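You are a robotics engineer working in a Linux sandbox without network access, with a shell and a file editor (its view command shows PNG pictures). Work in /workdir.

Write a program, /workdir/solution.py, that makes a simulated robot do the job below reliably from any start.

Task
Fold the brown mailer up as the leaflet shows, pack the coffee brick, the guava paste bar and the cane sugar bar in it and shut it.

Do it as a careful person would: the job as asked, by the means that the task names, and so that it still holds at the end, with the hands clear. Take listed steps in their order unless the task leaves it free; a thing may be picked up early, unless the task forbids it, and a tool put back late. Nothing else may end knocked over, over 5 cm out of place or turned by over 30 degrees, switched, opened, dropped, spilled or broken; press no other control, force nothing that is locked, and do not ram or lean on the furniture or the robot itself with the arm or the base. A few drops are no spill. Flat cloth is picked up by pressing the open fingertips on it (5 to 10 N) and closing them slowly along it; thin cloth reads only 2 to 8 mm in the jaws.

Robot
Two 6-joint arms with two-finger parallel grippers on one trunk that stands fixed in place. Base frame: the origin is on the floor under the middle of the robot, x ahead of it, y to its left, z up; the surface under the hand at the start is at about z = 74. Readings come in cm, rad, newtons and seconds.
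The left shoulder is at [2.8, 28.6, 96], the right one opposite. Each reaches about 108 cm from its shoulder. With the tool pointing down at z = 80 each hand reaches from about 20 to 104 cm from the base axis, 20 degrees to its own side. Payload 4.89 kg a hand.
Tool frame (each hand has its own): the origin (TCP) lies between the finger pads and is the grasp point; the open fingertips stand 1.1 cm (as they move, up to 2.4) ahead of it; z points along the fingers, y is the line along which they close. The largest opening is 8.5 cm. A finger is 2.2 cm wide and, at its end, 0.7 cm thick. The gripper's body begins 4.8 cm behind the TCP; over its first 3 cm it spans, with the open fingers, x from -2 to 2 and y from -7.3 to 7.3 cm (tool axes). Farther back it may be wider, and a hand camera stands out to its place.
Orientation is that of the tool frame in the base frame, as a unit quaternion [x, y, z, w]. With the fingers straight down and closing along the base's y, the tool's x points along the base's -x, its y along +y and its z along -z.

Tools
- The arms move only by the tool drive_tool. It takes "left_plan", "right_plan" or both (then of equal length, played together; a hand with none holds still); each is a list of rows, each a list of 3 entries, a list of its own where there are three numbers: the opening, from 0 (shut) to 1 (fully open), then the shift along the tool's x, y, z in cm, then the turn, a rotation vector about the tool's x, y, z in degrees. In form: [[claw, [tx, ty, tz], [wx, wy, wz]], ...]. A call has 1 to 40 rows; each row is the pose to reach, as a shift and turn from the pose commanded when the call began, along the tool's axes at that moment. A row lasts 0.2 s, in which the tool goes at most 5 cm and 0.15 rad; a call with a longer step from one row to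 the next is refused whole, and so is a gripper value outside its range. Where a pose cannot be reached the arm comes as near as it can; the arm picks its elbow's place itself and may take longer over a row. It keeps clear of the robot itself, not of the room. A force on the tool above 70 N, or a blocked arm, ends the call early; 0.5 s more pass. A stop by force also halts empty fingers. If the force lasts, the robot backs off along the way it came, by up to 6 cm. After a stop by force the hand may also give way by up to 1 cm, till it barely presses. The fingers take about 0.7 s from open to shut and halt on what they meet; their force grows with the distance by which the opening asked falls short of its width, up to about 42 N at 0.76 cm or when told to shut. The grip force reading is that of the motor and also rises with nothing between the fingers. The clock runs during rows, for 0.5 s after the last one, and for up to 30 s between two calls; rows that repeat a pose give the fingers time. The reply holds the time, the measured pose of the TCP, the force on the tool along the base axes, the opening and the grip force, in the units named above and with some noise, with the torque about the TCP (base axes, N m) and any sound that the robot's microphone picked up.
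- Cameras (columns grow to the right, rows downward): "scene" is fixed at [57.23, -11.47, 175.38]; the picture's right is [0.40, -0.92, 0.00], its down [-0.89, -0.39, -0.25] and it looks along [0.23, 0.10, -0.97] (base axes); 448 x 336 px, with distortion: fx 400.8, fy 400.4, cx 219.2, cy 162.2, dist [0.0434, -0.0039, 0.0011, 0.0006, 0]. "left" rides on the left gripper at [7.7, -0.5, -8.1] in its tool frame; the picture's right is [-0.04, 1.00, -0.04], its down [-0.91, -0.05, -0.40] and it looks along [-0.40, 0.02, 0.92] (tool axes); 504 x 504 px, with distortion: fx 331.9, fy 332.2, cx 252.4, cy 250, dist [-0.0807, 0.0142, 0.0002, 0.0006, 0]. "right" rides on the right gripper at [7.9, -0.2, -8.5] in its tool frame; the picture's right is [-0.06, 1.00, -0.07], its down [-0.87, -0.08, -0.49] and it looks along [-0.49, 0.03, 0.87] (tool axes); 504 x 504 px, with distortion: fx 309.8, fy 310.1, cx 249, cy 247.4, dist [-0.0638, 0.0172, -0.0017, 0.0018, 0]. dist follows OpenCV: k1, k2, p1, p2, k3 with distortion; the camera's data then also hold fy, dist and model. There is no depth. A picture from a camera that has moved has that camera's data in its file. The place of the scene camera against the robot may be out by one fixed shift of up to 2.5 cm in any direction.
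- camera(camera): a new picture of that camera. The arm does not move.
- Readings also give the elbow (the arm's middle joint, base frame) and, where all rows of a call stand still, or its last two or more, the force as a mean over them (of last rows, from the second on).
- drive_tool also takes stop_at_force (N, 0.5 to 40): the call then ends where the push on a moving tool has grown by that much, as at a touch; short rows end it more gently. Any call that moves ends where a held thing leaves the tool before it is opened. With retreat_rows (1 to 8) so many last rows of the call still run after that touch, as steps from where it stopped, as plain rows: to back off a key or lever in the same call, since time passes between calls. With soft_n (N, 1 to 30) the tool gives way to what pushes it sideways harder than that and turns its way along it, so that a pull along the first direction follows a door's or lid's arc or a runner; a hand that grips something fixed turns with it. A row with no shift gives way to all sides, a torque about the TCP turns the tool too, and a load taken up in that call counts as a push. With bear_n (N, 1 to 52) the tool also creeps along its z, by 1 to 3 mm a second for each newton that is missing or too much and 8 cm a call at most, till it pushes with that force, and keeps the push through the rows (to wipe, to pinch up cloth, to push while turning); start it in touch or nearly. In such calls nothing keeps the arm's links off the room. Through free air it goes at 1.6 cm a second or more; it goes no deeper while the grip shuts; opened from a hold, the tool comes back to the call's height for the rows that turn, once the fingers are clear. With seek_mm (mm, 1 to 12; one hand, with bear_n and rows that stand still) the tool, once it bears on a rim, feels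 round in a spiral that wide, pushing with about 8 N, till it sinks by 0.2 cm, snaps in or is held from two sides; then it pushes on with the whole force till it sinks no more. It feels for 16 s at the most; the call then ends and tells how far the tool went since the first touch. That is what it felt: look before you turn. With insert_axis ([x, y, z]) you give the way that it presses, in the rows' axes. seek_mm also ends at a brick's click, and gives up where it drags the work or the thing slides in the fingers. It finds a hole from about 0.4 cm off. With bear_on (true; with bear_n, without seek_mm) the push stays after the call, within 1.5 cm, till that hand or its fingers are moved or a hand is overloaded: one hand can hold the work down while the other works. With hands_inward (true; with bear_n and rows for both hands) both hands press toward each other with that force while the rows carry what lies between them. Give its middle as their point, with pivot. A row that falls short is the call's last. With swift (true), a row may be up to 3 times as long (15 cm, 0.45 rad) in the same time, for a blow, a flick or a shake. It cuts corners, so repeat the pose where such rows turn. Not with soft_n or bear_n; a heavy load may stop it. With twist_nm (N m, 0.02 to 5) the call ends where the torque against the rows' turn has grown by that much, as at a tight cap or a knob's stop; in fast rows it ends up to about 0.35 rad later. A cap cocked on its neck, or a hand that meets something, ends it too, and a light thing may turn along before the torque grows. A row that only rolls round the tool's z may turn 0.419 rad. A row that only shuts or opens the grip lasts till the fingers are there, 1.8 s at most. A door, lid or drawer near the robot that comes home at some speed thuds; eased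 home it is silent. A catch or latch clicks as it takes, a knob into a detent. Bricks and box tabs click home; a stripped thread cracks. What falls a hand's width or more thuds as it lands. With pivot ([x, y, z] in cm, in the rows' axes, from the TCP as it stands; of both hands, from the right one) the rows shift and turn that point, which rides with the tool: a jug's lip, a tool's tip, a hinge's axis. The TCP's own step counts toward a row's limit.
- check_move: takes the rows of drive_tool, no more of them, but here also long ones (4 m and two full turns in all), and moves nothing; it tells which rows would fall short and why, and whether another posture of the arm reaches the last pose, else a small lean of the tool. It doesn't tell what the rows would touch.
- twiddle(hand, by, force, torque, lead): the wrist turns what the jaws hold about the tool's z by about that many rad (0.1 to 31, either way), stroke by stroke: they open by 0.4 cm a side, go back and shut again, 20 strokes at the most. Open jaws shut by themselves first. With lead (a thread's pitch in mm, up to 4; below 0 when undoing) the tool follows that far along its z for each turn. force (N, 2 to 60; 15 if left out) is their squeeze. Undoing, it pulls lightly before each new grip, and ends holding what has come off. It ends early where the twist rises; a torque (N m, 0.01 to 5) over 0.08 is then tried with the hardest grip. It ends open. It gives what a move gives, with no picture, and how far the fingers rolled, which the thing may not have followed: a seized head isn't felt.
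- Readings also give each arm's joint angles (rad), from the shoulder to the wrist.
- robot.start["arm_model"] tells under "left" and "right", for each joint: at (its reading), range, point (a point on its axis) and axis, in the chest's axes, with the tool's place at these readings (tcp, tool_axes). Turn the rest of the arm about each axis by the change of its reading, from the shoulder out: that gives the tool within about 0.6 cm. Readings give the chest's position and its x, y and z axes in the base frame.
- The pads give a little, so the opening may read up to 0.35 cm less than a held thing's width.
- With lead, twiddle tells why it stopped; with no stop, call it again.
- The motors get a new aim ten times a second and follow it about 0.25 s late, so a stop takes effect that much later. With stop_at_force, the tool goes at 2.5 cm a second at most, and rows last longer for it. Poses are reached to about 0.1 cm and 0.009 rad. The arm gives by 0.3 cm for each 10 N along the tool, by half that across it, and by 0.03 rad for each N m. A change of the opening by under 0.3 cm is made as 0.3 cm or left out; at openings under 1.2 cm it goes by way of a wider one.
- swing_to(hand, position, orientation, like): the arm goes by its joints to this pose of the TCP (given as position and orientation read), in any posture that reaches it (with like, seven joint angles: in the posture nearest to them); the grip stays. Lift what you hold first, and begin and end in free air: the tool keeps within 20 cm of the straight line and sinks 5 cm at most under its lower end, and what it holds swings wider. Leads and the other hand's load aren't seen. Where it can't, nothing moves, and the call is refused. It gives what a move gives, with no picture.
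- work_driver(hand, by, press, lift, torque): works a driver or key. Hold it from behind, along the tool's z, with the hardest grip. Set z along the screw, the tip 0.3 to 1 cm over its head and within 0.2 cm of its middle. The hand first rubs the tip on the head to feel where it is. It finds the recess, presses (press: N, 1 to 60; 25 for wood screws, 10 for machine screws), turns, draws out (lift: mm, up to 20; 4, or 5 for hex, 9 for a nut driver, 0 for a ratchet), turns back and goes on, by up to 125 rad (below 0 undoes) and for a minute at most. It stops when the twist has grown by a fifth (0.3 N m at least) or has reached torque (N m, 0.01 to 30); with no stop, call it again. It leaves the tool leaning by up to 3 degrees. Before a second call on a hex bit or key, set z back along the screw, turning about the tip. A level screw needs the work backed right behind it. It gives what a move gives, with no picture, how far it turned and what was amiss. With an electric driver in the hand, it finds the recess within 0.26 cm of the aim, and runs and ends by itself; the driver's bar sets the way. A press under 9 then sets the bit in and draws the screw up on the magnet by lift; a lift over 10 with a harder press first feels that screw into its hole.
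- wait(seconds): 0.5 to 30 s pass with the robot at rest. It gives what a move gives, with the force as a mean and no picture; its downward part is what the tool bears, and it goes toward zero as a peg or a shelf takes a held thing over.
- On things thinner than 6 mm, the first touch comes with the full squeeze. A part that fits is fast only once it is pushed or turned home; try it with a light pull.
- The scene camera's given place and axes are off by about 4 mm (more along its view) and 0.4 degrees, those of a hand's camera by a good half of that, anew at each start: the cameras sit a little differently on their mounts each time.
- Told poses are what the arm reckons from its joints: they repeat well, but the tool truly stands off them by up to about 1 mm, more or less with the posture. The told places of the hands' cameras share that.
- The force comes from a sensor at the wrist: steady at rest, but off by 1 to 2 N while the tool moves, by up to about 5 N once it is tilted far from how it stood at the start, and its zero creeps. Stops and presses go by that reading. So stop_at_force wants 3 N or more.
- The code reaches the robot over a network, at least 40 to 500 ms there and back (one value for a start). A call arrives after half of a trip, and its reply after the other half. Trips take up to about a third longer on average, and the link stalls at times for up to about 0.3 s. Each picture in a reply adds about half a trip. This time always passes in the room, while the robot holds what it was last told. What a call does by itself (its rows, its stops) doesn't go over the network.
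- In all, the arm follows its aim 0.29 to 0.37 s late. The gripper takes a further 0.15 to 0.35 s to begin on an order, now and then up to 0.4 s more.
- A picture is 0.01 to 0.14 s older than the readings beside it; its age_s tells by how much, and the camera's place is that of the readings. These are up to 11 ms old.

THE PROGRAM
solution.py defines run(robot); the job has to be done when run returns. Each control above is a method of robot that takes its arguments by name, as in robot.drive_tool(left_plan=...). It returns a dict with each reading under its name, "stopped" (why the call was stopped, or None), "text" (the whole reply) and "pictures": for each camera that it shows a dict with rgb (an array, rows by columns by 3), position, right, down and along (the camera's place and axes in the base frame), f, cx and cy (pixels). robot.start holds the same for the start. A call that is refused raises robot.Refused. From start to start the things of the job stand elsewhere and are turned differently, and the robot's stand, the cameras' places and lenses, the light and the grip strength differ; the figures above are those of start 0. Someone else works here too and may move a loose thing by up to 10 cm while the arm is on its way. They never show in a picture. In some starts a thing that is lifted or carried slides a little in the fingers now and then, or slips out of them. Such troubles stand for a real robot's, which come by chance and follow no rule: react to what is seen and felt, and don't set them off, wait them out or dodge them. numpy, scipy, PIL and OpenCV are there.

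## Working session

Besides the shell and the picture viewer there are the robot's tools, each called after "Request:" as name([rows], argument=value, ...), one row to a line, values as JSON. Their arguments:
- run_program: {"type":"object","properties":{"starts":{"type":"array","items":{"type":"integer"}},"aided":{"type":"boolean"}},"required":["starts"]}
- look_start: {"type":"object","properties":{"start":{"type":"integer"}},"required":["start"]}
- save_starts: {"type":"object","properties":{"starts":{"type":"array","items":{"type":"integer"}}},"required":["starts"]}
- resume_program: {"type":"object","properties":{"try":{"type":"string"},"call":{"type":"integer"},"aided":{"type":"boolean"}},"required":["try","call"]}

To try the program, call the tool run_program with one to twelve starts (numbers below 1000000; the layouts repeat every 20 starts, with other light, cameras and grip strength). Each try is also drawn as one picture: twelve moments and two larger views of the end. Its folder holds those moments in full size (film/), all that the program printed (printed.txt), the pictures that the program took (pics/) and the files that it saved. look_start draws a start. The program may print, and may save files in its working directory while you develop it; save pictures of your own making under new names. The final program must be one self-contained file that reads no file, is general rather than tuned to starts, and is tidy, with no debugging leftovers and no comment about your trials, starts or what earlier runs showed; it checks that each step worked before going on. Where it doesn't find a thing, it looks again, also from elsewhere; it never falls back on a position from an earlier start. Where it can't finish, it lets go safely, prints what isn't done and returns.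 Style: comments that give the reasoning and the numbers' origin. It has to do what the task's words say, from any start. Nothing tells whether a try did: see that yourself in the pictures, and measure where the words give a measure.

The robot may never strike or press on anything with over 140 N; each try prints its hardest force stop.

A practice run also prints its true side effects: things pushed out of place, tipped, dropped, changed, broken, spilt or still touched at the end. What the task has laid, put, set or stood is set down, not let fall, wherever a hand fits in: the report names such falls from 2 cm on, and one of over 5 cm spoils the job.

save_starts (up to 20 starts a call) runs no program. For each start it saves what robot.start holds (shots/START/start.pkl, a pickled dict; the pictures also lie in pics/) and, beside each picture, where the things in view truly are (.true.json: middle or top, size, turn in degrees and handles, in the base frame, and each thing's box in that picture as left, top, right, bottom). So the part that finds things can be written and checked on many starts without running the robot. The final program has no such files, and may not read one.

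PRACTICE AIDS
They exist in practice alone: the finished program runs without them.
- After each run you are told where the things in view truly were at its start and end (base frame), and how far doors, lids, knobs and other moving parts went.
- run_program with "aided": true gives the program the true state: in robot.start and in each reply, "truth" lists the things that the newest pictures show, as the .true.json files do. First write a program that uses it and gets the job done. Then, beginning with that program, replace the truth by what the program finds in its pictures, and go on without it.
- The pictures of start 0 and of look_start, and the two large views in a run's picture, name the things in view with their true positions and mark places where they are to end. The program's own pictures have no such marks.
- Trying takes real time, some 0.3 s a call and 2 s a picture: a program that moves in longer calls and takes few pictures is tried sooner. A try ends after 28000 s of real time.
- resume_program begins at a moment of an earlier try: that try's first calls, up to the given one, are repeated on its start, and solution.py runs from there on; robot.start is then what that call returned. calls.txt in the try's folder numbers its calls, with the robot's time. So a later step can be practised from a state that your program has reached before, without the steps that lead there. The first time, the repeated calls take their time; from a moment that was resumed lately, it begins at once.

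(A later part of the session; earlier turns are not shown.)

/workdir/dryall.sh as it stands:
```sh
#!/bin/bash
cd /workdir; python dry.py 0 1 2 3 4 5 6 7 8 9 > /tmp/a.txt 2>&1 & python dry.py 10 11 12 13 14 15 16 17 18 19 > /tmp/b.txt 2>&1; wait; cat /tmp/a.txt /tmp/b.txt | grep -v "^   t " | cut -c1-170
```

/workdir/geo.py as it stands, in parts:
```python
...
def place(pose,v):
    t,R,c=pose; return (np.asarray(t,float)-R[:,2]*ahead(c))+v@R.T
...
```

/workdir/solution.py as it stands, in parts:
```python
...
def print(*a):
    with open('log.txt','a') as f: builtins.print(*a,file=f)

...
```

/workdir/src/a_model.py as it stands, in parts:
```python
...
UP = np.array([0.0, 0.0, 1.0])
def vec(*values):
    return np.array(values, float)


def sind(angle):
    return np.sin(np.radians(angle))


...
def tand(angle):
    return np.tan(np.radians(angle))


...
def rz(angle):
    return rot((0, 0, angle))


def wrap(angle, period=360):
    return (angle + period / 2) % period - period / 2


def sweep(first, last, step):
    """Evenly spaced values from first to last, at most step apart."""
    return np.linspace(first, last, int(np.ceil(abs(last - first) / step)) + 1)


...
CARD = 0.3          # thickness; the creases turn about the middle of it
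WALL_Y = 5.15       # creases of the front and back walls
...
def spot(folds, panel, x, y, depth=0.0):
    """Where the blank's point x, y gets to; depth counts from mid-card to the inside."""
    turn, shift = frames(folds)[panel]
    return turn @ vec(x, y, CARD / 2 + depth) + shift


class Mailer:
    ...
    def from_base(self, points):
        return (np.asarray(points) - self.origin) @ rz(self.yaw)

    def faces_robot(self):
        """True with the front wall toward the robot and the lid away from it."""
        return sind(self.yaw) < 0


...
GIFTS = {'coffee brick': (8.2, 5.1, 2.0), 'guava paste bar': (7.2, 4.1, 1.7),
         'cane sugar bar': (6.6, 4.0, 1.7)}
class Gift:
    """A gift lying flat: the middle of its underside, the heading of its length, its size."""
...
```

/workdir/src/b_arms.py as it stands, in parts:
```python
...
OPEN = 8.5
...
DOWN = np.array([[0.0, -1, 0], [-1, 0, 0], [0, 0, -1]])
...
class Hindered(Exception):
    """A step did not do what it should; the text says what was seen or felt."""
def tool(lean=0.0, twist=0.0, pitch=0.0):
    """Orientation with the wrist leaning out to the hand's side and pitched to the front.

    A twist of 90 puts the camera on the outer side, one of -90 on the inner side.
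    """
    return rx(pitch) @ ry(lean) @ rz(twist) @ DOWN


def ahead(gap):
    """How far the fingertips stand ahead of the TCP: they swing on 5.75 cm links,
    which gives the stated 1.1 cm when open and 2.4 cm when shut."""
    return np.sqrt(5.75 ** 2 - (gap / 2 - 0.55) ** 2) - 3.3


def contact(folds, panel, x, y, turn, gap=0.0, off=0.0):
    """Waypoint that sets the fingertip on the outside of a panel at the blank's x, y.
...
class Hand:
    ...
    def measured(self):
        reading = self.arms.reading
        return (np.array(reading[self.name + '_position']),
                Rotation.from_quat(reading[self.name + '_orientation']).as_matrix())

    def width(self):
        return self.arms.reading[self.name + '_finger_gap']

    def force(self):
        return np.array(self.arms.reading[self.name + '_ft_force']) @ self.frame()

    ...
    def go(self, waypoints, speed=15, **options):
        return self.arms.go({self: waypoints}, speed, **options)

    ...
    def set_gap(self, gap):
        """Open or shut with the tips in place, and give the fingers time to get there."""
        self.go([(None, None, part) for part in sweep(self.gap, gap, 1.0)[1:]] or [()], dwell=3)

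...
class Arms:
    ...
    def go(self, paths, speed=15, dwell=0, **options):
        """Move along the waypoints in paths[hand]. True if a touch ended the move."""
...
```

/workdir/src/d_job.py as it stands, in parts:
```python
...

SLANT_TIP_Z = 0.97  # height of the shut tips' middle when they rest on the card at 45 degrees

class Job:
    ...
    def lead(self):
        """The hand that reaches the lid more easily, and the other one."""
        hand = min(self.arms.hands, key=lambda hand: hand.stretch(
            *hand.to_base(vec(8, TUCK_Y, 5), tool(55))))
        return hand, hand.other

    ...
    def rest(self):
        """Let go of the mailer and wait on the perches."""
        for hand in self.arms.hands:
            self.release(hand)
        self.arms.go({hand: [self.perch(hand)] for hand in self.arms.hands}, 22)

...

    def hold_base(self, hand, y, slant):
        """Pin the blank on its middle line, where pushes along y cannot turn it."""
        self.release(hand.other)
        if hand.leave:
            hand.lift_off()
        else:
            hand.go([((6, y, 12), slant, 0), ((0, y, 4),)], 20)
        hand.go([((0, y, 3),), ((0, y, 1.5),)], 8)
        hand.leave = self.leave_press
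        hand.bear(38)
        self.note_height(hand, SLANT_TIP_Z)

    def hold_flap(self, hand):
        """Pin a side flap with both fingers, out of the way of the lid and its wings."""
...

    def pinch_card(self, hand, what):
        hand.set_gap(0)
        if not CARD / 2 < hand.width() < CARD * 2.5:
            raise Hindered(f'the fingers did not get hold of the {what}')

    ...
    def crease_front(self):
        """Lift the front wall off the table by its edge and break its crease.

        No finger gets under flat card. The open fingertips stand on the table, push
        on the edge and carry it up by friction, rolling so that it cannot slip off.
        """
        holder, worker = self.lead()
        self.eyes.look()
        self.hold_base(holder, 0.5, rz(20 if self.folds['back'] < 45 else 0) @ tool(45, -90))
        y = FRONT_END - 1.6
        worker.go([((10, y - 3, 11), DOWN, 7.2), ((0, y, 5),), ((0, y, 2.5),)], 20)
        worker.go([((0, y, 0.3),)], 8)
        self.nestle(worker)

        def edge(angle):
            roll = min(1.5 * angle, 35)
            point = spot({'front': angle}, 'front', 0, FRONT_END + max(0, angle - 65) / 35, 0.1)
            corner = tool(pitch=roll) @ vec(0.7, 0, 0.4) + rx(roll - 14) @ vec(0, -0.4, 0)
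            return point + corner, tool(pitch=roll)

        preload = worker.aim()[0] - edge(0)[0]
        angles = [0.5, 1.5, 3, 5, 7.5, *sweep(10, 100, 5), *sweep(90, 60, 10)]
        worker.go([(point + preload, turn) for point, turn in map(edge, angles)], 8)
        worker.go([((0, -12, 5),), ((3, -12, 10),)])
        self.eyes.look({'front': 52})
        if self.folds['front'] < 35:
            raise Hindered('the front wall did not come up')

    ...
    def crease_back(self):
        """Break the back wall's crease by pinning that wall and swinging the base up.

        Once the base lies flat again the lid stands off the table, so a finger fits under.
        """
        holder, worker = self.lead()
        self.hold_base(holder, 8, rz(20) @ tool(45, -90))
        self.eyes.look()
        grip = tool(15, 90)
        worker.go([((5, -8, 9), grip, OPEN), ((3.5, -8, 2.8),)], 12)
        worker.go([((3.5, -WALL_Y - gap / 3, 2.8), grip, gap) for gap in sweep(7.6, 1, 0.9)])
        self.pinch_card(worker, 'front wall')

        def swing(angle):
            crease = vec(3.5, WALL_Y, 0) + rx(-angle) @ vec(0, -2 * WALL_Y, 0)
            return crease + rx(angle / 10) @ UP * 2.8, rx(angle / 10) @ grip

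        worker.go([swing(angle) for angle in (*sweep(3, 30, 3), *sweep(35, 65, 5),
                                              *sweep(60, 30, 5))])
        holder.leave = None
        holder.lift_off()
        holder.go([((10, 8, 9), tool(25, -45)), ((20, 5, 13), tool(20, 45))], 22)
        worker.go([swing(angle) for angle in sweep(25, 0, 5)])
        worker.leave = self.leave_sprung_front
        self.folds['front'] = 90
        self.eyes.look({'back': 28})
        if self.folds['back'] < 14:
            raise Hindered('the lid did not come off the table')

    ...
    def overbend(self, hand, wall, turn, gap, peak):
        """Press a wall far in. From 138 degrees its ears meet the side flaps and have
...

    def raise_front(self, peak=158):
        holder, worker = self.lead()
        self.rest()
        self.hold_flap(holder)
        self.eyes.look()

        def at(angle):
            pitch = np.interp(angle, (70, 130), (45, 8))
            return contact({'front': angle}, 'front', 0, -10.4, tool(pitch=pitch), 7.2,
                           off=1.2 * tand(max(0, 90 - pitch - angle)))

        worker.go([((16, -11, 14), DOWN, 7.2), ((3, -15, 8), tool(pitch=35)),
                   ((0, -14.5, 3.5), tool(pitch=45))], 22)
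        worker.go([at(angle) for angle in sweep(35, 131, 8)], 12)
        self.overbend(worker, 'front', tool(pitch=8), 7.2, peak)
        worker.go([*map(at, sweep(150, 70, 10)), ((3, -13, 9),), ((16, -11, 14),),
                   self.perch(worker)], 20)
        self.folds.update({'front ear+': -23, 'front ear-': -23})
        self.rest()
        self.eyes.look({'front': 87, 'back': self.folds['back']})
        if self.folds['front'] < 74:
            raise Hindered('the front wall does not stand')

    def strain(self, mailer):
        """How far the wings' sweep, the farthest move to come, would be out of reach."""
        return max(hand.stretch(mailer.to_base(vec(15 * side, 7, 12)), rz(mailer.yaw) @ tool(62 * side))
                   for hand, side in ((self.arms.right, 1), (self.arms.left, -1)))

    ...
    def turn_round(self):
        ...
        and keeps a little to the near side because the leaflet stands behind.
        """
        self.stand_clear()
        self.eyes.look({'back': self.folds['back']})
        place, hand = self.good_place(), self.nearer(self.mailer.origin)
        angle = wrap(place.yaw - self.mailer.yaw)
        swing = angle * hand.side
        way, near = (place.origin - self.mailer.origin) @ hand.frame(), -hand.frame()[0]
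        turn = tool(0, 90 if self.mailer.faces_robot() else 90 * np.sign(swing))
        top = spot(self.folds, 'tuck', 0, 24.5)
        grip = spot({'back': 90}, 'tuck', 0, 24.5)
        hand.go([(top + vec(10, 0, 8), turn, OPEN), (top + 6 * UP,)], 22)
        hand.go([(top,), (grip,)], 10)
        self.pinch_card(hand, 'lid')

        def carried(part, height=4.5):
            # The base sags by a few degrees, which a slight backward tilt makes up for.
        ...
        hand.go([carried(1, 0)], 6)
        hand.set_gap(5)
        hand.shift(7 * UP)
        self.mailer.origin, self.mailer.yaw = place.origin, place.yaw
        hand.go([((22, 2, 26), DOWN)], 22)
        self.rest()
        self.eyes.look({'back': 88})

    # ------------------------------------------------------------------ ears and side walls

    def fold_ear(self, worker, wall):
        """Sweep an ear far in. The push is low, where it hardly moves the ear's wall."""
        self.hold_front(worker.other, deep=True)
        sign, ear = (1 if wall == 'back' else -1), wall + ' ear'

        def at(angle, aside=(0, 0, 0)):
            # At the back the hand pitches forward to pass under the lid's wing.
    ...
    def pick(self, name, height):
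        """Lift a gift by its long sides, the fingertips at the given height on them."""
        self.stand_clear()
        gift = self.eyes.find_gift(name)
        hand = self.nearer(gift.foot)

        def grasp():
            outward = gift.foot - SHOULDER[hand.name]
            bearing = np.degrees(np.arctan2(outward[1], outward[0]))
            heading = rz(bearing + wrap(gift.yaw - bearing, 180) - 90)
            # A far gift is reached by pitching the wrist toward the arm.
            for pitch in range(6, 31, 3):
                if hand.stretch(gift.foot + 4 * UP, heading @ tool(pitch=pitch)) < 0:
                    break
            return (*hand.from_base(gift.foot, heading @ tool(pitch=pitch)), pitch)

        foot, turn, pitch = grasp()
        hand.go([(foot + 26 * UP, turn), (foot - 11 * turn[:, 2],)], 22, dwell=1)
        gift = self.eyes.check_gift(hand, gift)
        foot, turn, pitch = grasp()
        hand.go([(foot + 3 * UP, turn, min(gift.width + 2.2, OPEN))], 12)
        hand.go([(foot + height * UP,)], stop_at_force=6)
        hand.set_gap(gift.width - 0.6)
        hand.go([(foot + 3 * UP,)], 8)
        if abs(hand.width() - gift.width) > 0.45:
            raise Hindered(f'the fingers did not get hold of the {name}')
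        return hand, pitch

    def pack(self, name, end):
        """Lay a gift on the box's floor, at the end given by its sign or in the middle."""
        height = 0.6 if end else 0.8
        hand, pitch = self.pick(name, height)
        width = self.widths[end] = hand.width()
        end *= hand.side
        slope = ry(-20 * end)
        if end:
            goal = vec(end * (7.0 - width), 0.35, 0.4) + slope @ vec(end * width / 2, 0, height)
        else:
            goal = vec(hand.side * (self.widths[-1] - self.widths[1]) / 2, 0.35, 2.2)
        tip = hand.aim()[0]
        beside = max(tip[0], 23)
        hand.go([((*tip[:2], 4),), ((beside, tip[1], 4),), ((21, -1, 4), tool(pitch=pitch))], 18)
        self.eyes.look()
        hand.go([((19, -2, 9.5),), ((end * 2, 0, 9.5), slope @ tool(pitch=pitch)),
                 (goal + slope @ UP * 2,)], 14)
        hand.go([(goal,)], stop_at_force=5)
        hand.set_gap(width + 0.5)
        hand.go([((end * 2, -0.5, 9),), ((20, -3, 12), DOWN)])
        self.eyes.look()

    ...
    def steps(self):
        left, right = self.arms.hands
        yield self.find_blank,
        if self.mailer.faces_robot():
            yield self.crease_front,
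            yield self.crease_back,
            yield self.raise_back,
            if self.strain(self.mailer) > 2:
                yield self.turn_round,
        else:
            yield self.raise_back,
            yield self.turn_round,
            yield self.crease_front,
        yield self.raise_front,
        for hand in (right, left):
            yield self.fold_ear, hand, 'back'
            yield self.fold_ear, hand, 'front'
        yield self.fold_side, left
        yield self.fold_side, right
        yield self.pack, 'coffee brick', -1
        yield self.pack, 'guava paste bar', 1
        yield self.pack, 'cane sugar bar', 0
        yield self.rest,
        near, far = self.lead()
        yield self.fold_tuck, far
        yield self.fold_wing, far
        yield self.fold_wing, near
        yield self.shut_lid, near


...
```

```bash
cd /workdir && python - <<'E'
s=open('src/d_job.py').read()
s=s.replace("def hold_base(self, hand, y, slant):","def hold_base(self, hand, y):")
s=s.replace("hand.go([((6, y, 12), slant, 0), ((0, y, 4),)], 20)","hand.go([((6, y, 12), rz(20) @ tool(45, -90), 0), ((0, y, 4),)], 20)")
s=s.replace("self.hold_base(holder, 0.5, rz(20 if self.folds['back'] < 45 else 0) @ tool(45, -90))","self.hold_base(holder, 1)")
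s=s.replace("self.hold_base(holder, 8, rz(20) @ tool(45, -90))","self.hold_base(holder, 8)")
a=s.index("    def raise_front("); b=s.index("        self.overbend(worker, 'front'")
s=s[:a]+'''    def raise_front(self, peak=158):
        holder, worker = self.lead()

        def at(angle):
            pitch = np.interp(angle, (70, 130), (45, 8))
            return contact({'front': angle}, 'front', 0, -10.4, tool(pitch=pitch), 7.2,
                           off=1.2 * tand(max(0, 90 - pitch - angle)))

        approach = [((16, -11, 14), DOWN, 7.2), ((3, -16, 9), tool(pitch=35)),
                    ((0, -15, 3.5), tool(pitch=45))]
        self.rest()
        if self.folds['front'] < 25:
            # The wall still lies flat: lift the mailer and set it down on the fingers.
            self.grip_lid(holder, 90)
            holder.go([self.hanging(90, CARRY)], 6)
            worker.go(approach, 22)
            worker.go([((0, -13.5, 1.3),), ((0, -10.2, 1.2),)], 8)
            holder.go([self.hanging(90, 0)], 6)
            self.hold_flap(holder)
            self.eyes.look({'front': 30, 'back': 90})
        else:
            self.hold_flap(holder)
            self.eyes.look()
            worker.go(approach, 22)
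        worker.go([at(angle) for angle in sweep(35, 131, 8)], 12)
'''+s[b:]
a=s.index("        turn = tool(0, 90 if self.mailer.faces_robot()"); b=s.index("    # ------------------------------------------------------------------ ears")
s=s[:a]+'''        twist = 90 if self.mailer.faces_robot() else 90 * np.sign(swing)

        def carried(part, height=CARRY):
            tip, turn = self.hanging(twist, height)
            shift = way * part + near * abs(angle) / 60 * sind(180 * part)
            return rz(swing * part) @ tip + shift, rz(swing * part) @ turn

        self.grip_lid(hand, twist)
        hand.go([carried(0)], 6)
        stages = sweep(0, 1, 50 / max(abs(angle), 50))
        for first, last in zip(stages, stages[1:]):
            hand.go([carried(part) for part in np.linspace(first, last, 9)])
            if hand.width() < CARD / 2:
                raise Hindered('the mailer slipped from the fingers')
        hand.go([carried(1, 0)], 6)
        self.mailer.origin, self.mailer.yaw = place.origin, place.yaw
        self.rest()
        self.eyes.look({'back': 88})

'''+s[b:]
s=s.replace('''    def pinch_card(self, hand, what):''','''    def hanging(self, twist, height):
        """Waypoint that holds the mailer up by its lid, tilted back against the base's sag."""
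        return spot({'back': 90}, 'tuck', 0, 24.5) + height * UP, tool(0, twist, -height)

    def grip_lid(self, hand, twist):
        top = spot(self.folds, 'tuck', 0, 24.5)
        hand.go([(top + vec(17, 0, 7), tool(0, twist), OPEN), (top + 6 * UP,)], 22)
        hand.go([(top,), self.hanging(twist, 0)], 10)
        hand.leave = self.leave_lid
        self.pinch_card(hand, 'lid')

    def leave_lid(self, hand):
        hand.set_gap(OPEN)
        hand.shift(7 * UP)
        hand.go([((21, 0, 26), DOWN)], 22)

    def pinch_card(self, hand, what):''')
s=s.replace("SLANT_TIP_Z = 0.97","CARRY = 4.5         # a lift by this much takes the sagging blank over the gifts\nSLANT_TIP_Z = 0.97")
s=s.replace('''            heading = rz(bearing + wrap(gift.yaw - bearing, 180) - 90)
''','''            heading = rz(bearing + wrap(gift.yaw - bearing, 180) - 90)
            # The camera stands out by 8 cm: turn it away from the lid and its wings.
            x, y, _ = self.mailer.from_base(gift.foot - 8 * heading[:, 1])
            if np.hypot(max(abs(x) - 13.8, 0), y - WALL_Y) < 3.8:
                heading = heading @ rz(180)
''')
s=s.replace("hand.go([(foot + 26 * UP, turn), (foot - 11 * turn[:, 2],)], 22, dwell=1)","hand.go([(foot + 26 * UP, hand.midway(turn)), (foot + 24 * UP, turn),\n                 (foot - 11 * turn[:, 2],)], 22, dwell=1)")
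s=s.replace('''        beside = max(tip[0], 23)
        hand.go([((*tip[:2], 4),), ((beside, tip[1], 4),), ((21, -1, 4), tool(pitch=pitch))], 18)
''','''        hand.go([((*tip[:2], 4),), ((max(tip[0], 25), min(tip[1], 22), 4),),
                 ((25, -1, 4), tool(pitch=pitch))], 18)
''')
s=s.replace("hand.go([(foot + 26 * UP, hand.midway(turn)), (foot + 24 * UP, turn),\n                 (foot - 11 * turn[:, 2],)], 22, dwell=1)","hand.go([(foot + 26 * UP, turn), (foot - 11 * turn[:, 2],)], 22, dwell=1)")
a=s.index("        if self.mailer.faces_robot():\n            yield self.crease_front"); b=s.index("        yield self.raise_front,")
s=s[:a]+'''        if self.mailer.faces_robot():
            yield self.crease_front,
            yield self.crease_back,
        yield self.raise_back,
        if not self.mailer.faces_robot() or self.strain(self.mailer) > 2:
            yield self.turn_round,
'''+s[b:]
open('src/d_job.py','w').write(s)
E
cat > src/z_dev.py <<'E'


# ======================= development only =======================
import sys, json, time, traceback, builtins
np.set_printoptions(precision=2, suppress=True, linewidth=200)
def log(*a):
    with open('log.txt','a') as f: builtins.print(*a,file=f)
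NAMES={'front':'front wall','back':'back wall','lid':'lid','tuck':'tuck flap'}
for _t,_w in(('+','right'),('-','left')):
    NAMES.update({'outer'+_t:_w+' outer wall','top'+_t:_w+' wall top','inner'+_t:_w+' inner wall','front ear'+_t:_w+' front ear','back ear'+_t:_w+' back ear','wing'+_t:_w+' lid wing'})
def _where():
    f=sys._getframe(2)
    while f and type(f.f_locals.get('self')).__name__!='Job': f=f.f_back
    return '%s:%d'%(f.f_code.co_name,f.f_lineno-f.f_code.co_firstlineno) if f else '?'
class Spy:
    def __init__(s,robot):
        s.r=robot; s.start=robot.start; s.Refused=robot.Refused; s.n=0; s.T={}; s.fresh=set(); s.pics=[]; s.count={}; s.job=None
        if 'left_position' not in s.start: s.start=s.wait(seconds=0.5)
        s.note(robot.start)
    def note(s,r):
        for t in r.get('truth') or []: s.T[t['name']]=t; s.fresh.add(t['name'])
    def wait(s,**k): s.n+=1; return s.r.wait(**k)
    def camera(s,camera):
        s.n+=1; r=s.r.camera(camera=camera); s.note(r); k=s.count[camera]=s.count.get(camera,0)+1; s.pics.append((camera,k)); return r
    def drive_tool(s,**k):
        s.n+=1; r=s.r.drive_tool(**k); a=s.job.arms; a.reading=r; o=[]
        for h in a.hands:
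            if h.name+'_plan' in k or h.leave:
                tcp,ax=h.measured(); t=h.from_base(tcp+ax[:,2]*ahead(min(h.width(),8.5)),ax)[0]
                o.append('%s %.2f %.2f %.2f F %.0f %.0f %.0f g%.2f'%(h.name[0] if h.name+'_plan' in k else '('+h.name[0],*t,*h.force(),h.width()))
        x=[l[:110] for l in r['text'].split('\n') if not l.startswith(('stops so far','t:','left_','right_','chest','left joints','right joints'))]
        log('  ',s.n,_where(),*o,*(['!!']+x if x else []))
        return r
    def truth(s):
        o={}
        if 'brown mailer' in s.fresh:
            m=s.T['brown mailer']; yaw=m['yaw']; num=den=0
            for n,p in {'left outer wall':(-9.33,0),'right outer wall':(9.33,0),'front wall':(0,-5.15),'back wall':(0,5.15)}.items():
                n='brown mailer '+n
                if n in s.fresh:
                    q=(rz(-yaw)@(np.array(s.T[n]['pivot'])-m['centre']))[:2]; num+=p[0]*q[1]-p[1]*q[0]; den+=p[0]**2+p[1]**2
            o=dict(origin=[*m['centre'][:2],m['centre'][2]-.15],yaw=yaw+(np.clip(np.degrees(num/den),-.5,.5) if den else 0),tilt=m['tilt'])
        o['folds']={k:s.T['brown mailer '+v]['now'] for k,v in NAMES.items() if 'brown mailer '+v in s.fresh}
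        o['gifts']={n:{k:s.T[n][k] for k in('centre','yaw','size','tilt')} for n in GIFTS if n in s.fresh}
        return o
    def record(s,kind,before,**k):
        a=s.job.arms; t=s.truth()
        d=dict(kind=kind,n=s.n,where=_where(),pics=s.pics,truth=t,before=before,reading={q:v for q,v in a.reading.items() if q.startswith(('left_','right_','chest'))},**k)
        with open('looks.txt','a') as f: f.write(json.dumps(d,default=lambda x:np.asarray(x).tolist())+'\n')
        s.pics=[]; s.fresh=set(); return t
def _state(m): return dict(origin=m.origin.tolist(),yaw=float(m.yaw),folds=dict(m.folds))
def _short(k): return ''.join(w[0] if ' ' in k and i==0 else w for i,w in enumerate(k.split()))
class TruthEyes:
    def __init__(s,robot,arms,mailer): s.robot,s.arms,s.mailer=robot,arms,mailer; s.seen={}
    def view(s,n): s.robot.camera(camera=n)
    def find_blank(s):
        s.robot.fresh=set(); s.view('scene'); t=s.robot.record('blank',_state(s.mailer)); s.mailer.origin=np.array(t['origin']); s.mailer.yaw=t['yaw']
    def calibrate(s,v): s.view('scene'); s.apply(s.robot.record('calibrate',_state(s.mailer)),{})
    def set_height(s,z): log('height',round(z-s.mailer.origin[2],2)); s.mailer.origin[2]=z
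    def apply(s,t,e):
        m=s.mailer; o=''
        if 'origin' in t:
            o='d %.1f %.1f %.1f yaw %.1f tilt %g'%(*m.from_base(t['origin']),wrap(t['yaw']-m.yaw),t['tilt']); m.origin[:2]=t['origin'][:2]; m.yaw=t['yaw']
        m.folds.update({k:t['folds'].get(k,v) for k,v in e.items()})
        log(' L',s.robot.n,_where(),o,*['%s=%.0f'%(_short(k),v) for k,v in t['folds'].items() if k in e or abs(v-s.seen.get(k,0))>2.5])
        s.seen.update({k:v for k,v in t['folds'].items() if k in e or abs(v-s.seen.get(k,0))>2.5})
    def look(s,e={}):
        for c in('scene','left','right'): s.view(c)
        s.apply(s.robot.record('look',_state(s.mailer),expected=e),e)
    def gift(s,n): t=s.robot.T[n]; log(' G',n,s.mailer.from_base(t['centre']),t['yaw'],t['size']); return Gift(n,(*t['centre'][:2],s.mailer.origin[2]),t['yaw'],t['size'])
    def find_gift(s,n): s.view('scene'); s.robot.record('gift',_state(s.mailer),name=n); return s.gift(n)
    def check_gift(s,h,g): s.view(h.name); s.robot.record('check',_state(s.mailer),name=g.name); return s.gift(g.name)
def run(robot):
    global Eyes
    spy=Spy(robot)
    if TRUTH: Eyes=TruthEyes
    job=spy.job=Job(spy)
    for step,*a in job.steps():
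        name=' '.join([step.__name__]+[str(getattr(x,'name',x)) for x in a]); log('STEP',spy.n,name,'t=%.0f'%job.arms.reading['t'])
        try: step(*a)
        except Hindered as e:
            log('FAIL',e); print('FAIL',name,str(e)[:80]); job.eyes.look(); return
    print('done')
E
cat > build.sh <<'E'
#!/bin/bash
cd /workdir; cat src/a_model.py src/b_arms.py $(ls src/c_eyes.py 2>/dev/null) src/d_job.py > solution.py
[ -n "$1" ] && { cat src/z_dev.py >> solution.py; echo -e "$1" >> solution.py; }
python -c "import ast;ast.parse(open('solution.py').read())"
E
chmod +x build.sh; ./build.sh "TRUTH=True"; ./dryall.sh | grep -v "^==" | cut -c1-120
```

```text
   turn_round | (array([72.,  4., 74.]), -95)
   pack coffee brick -1 | ease 9 right pick:21
   raise_back | table 0.6 right reach_under_overhang:6
   turn_round | (array([ 71., -13.,  74.]), -90)
   raise_back | table -1.8 left reach_under_overhang:6
   turn_round | (array([ 69., -13.,  74.]), -90)
   turn_round | (array([81.,  1., 74.]), -90) | ease 12 left turn_round:23
   raise_front | ease 12 left raise_front:14
   shut_lid left | ease 12 left shut_lid:24
   find_blank | ease 15 left find_blank:9
   turn_round | (array([ 69., -15.,  75.]), -90) | ease 6 left leave_press:3
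   pack coffee brick -1 | ease 9 right pick:21
   raise_front | joint 6.3 r3 raise_front:26
   raise_back | table 1.0 right raise_back:10 | ease 22 right raise_back:10
   pack coffee brick -1 | ease 8 right pick:21
   pack cane sugar bar 0 | ease 8 right pick:21
   shut_lid right | ease 14 right shut_lid:24
```

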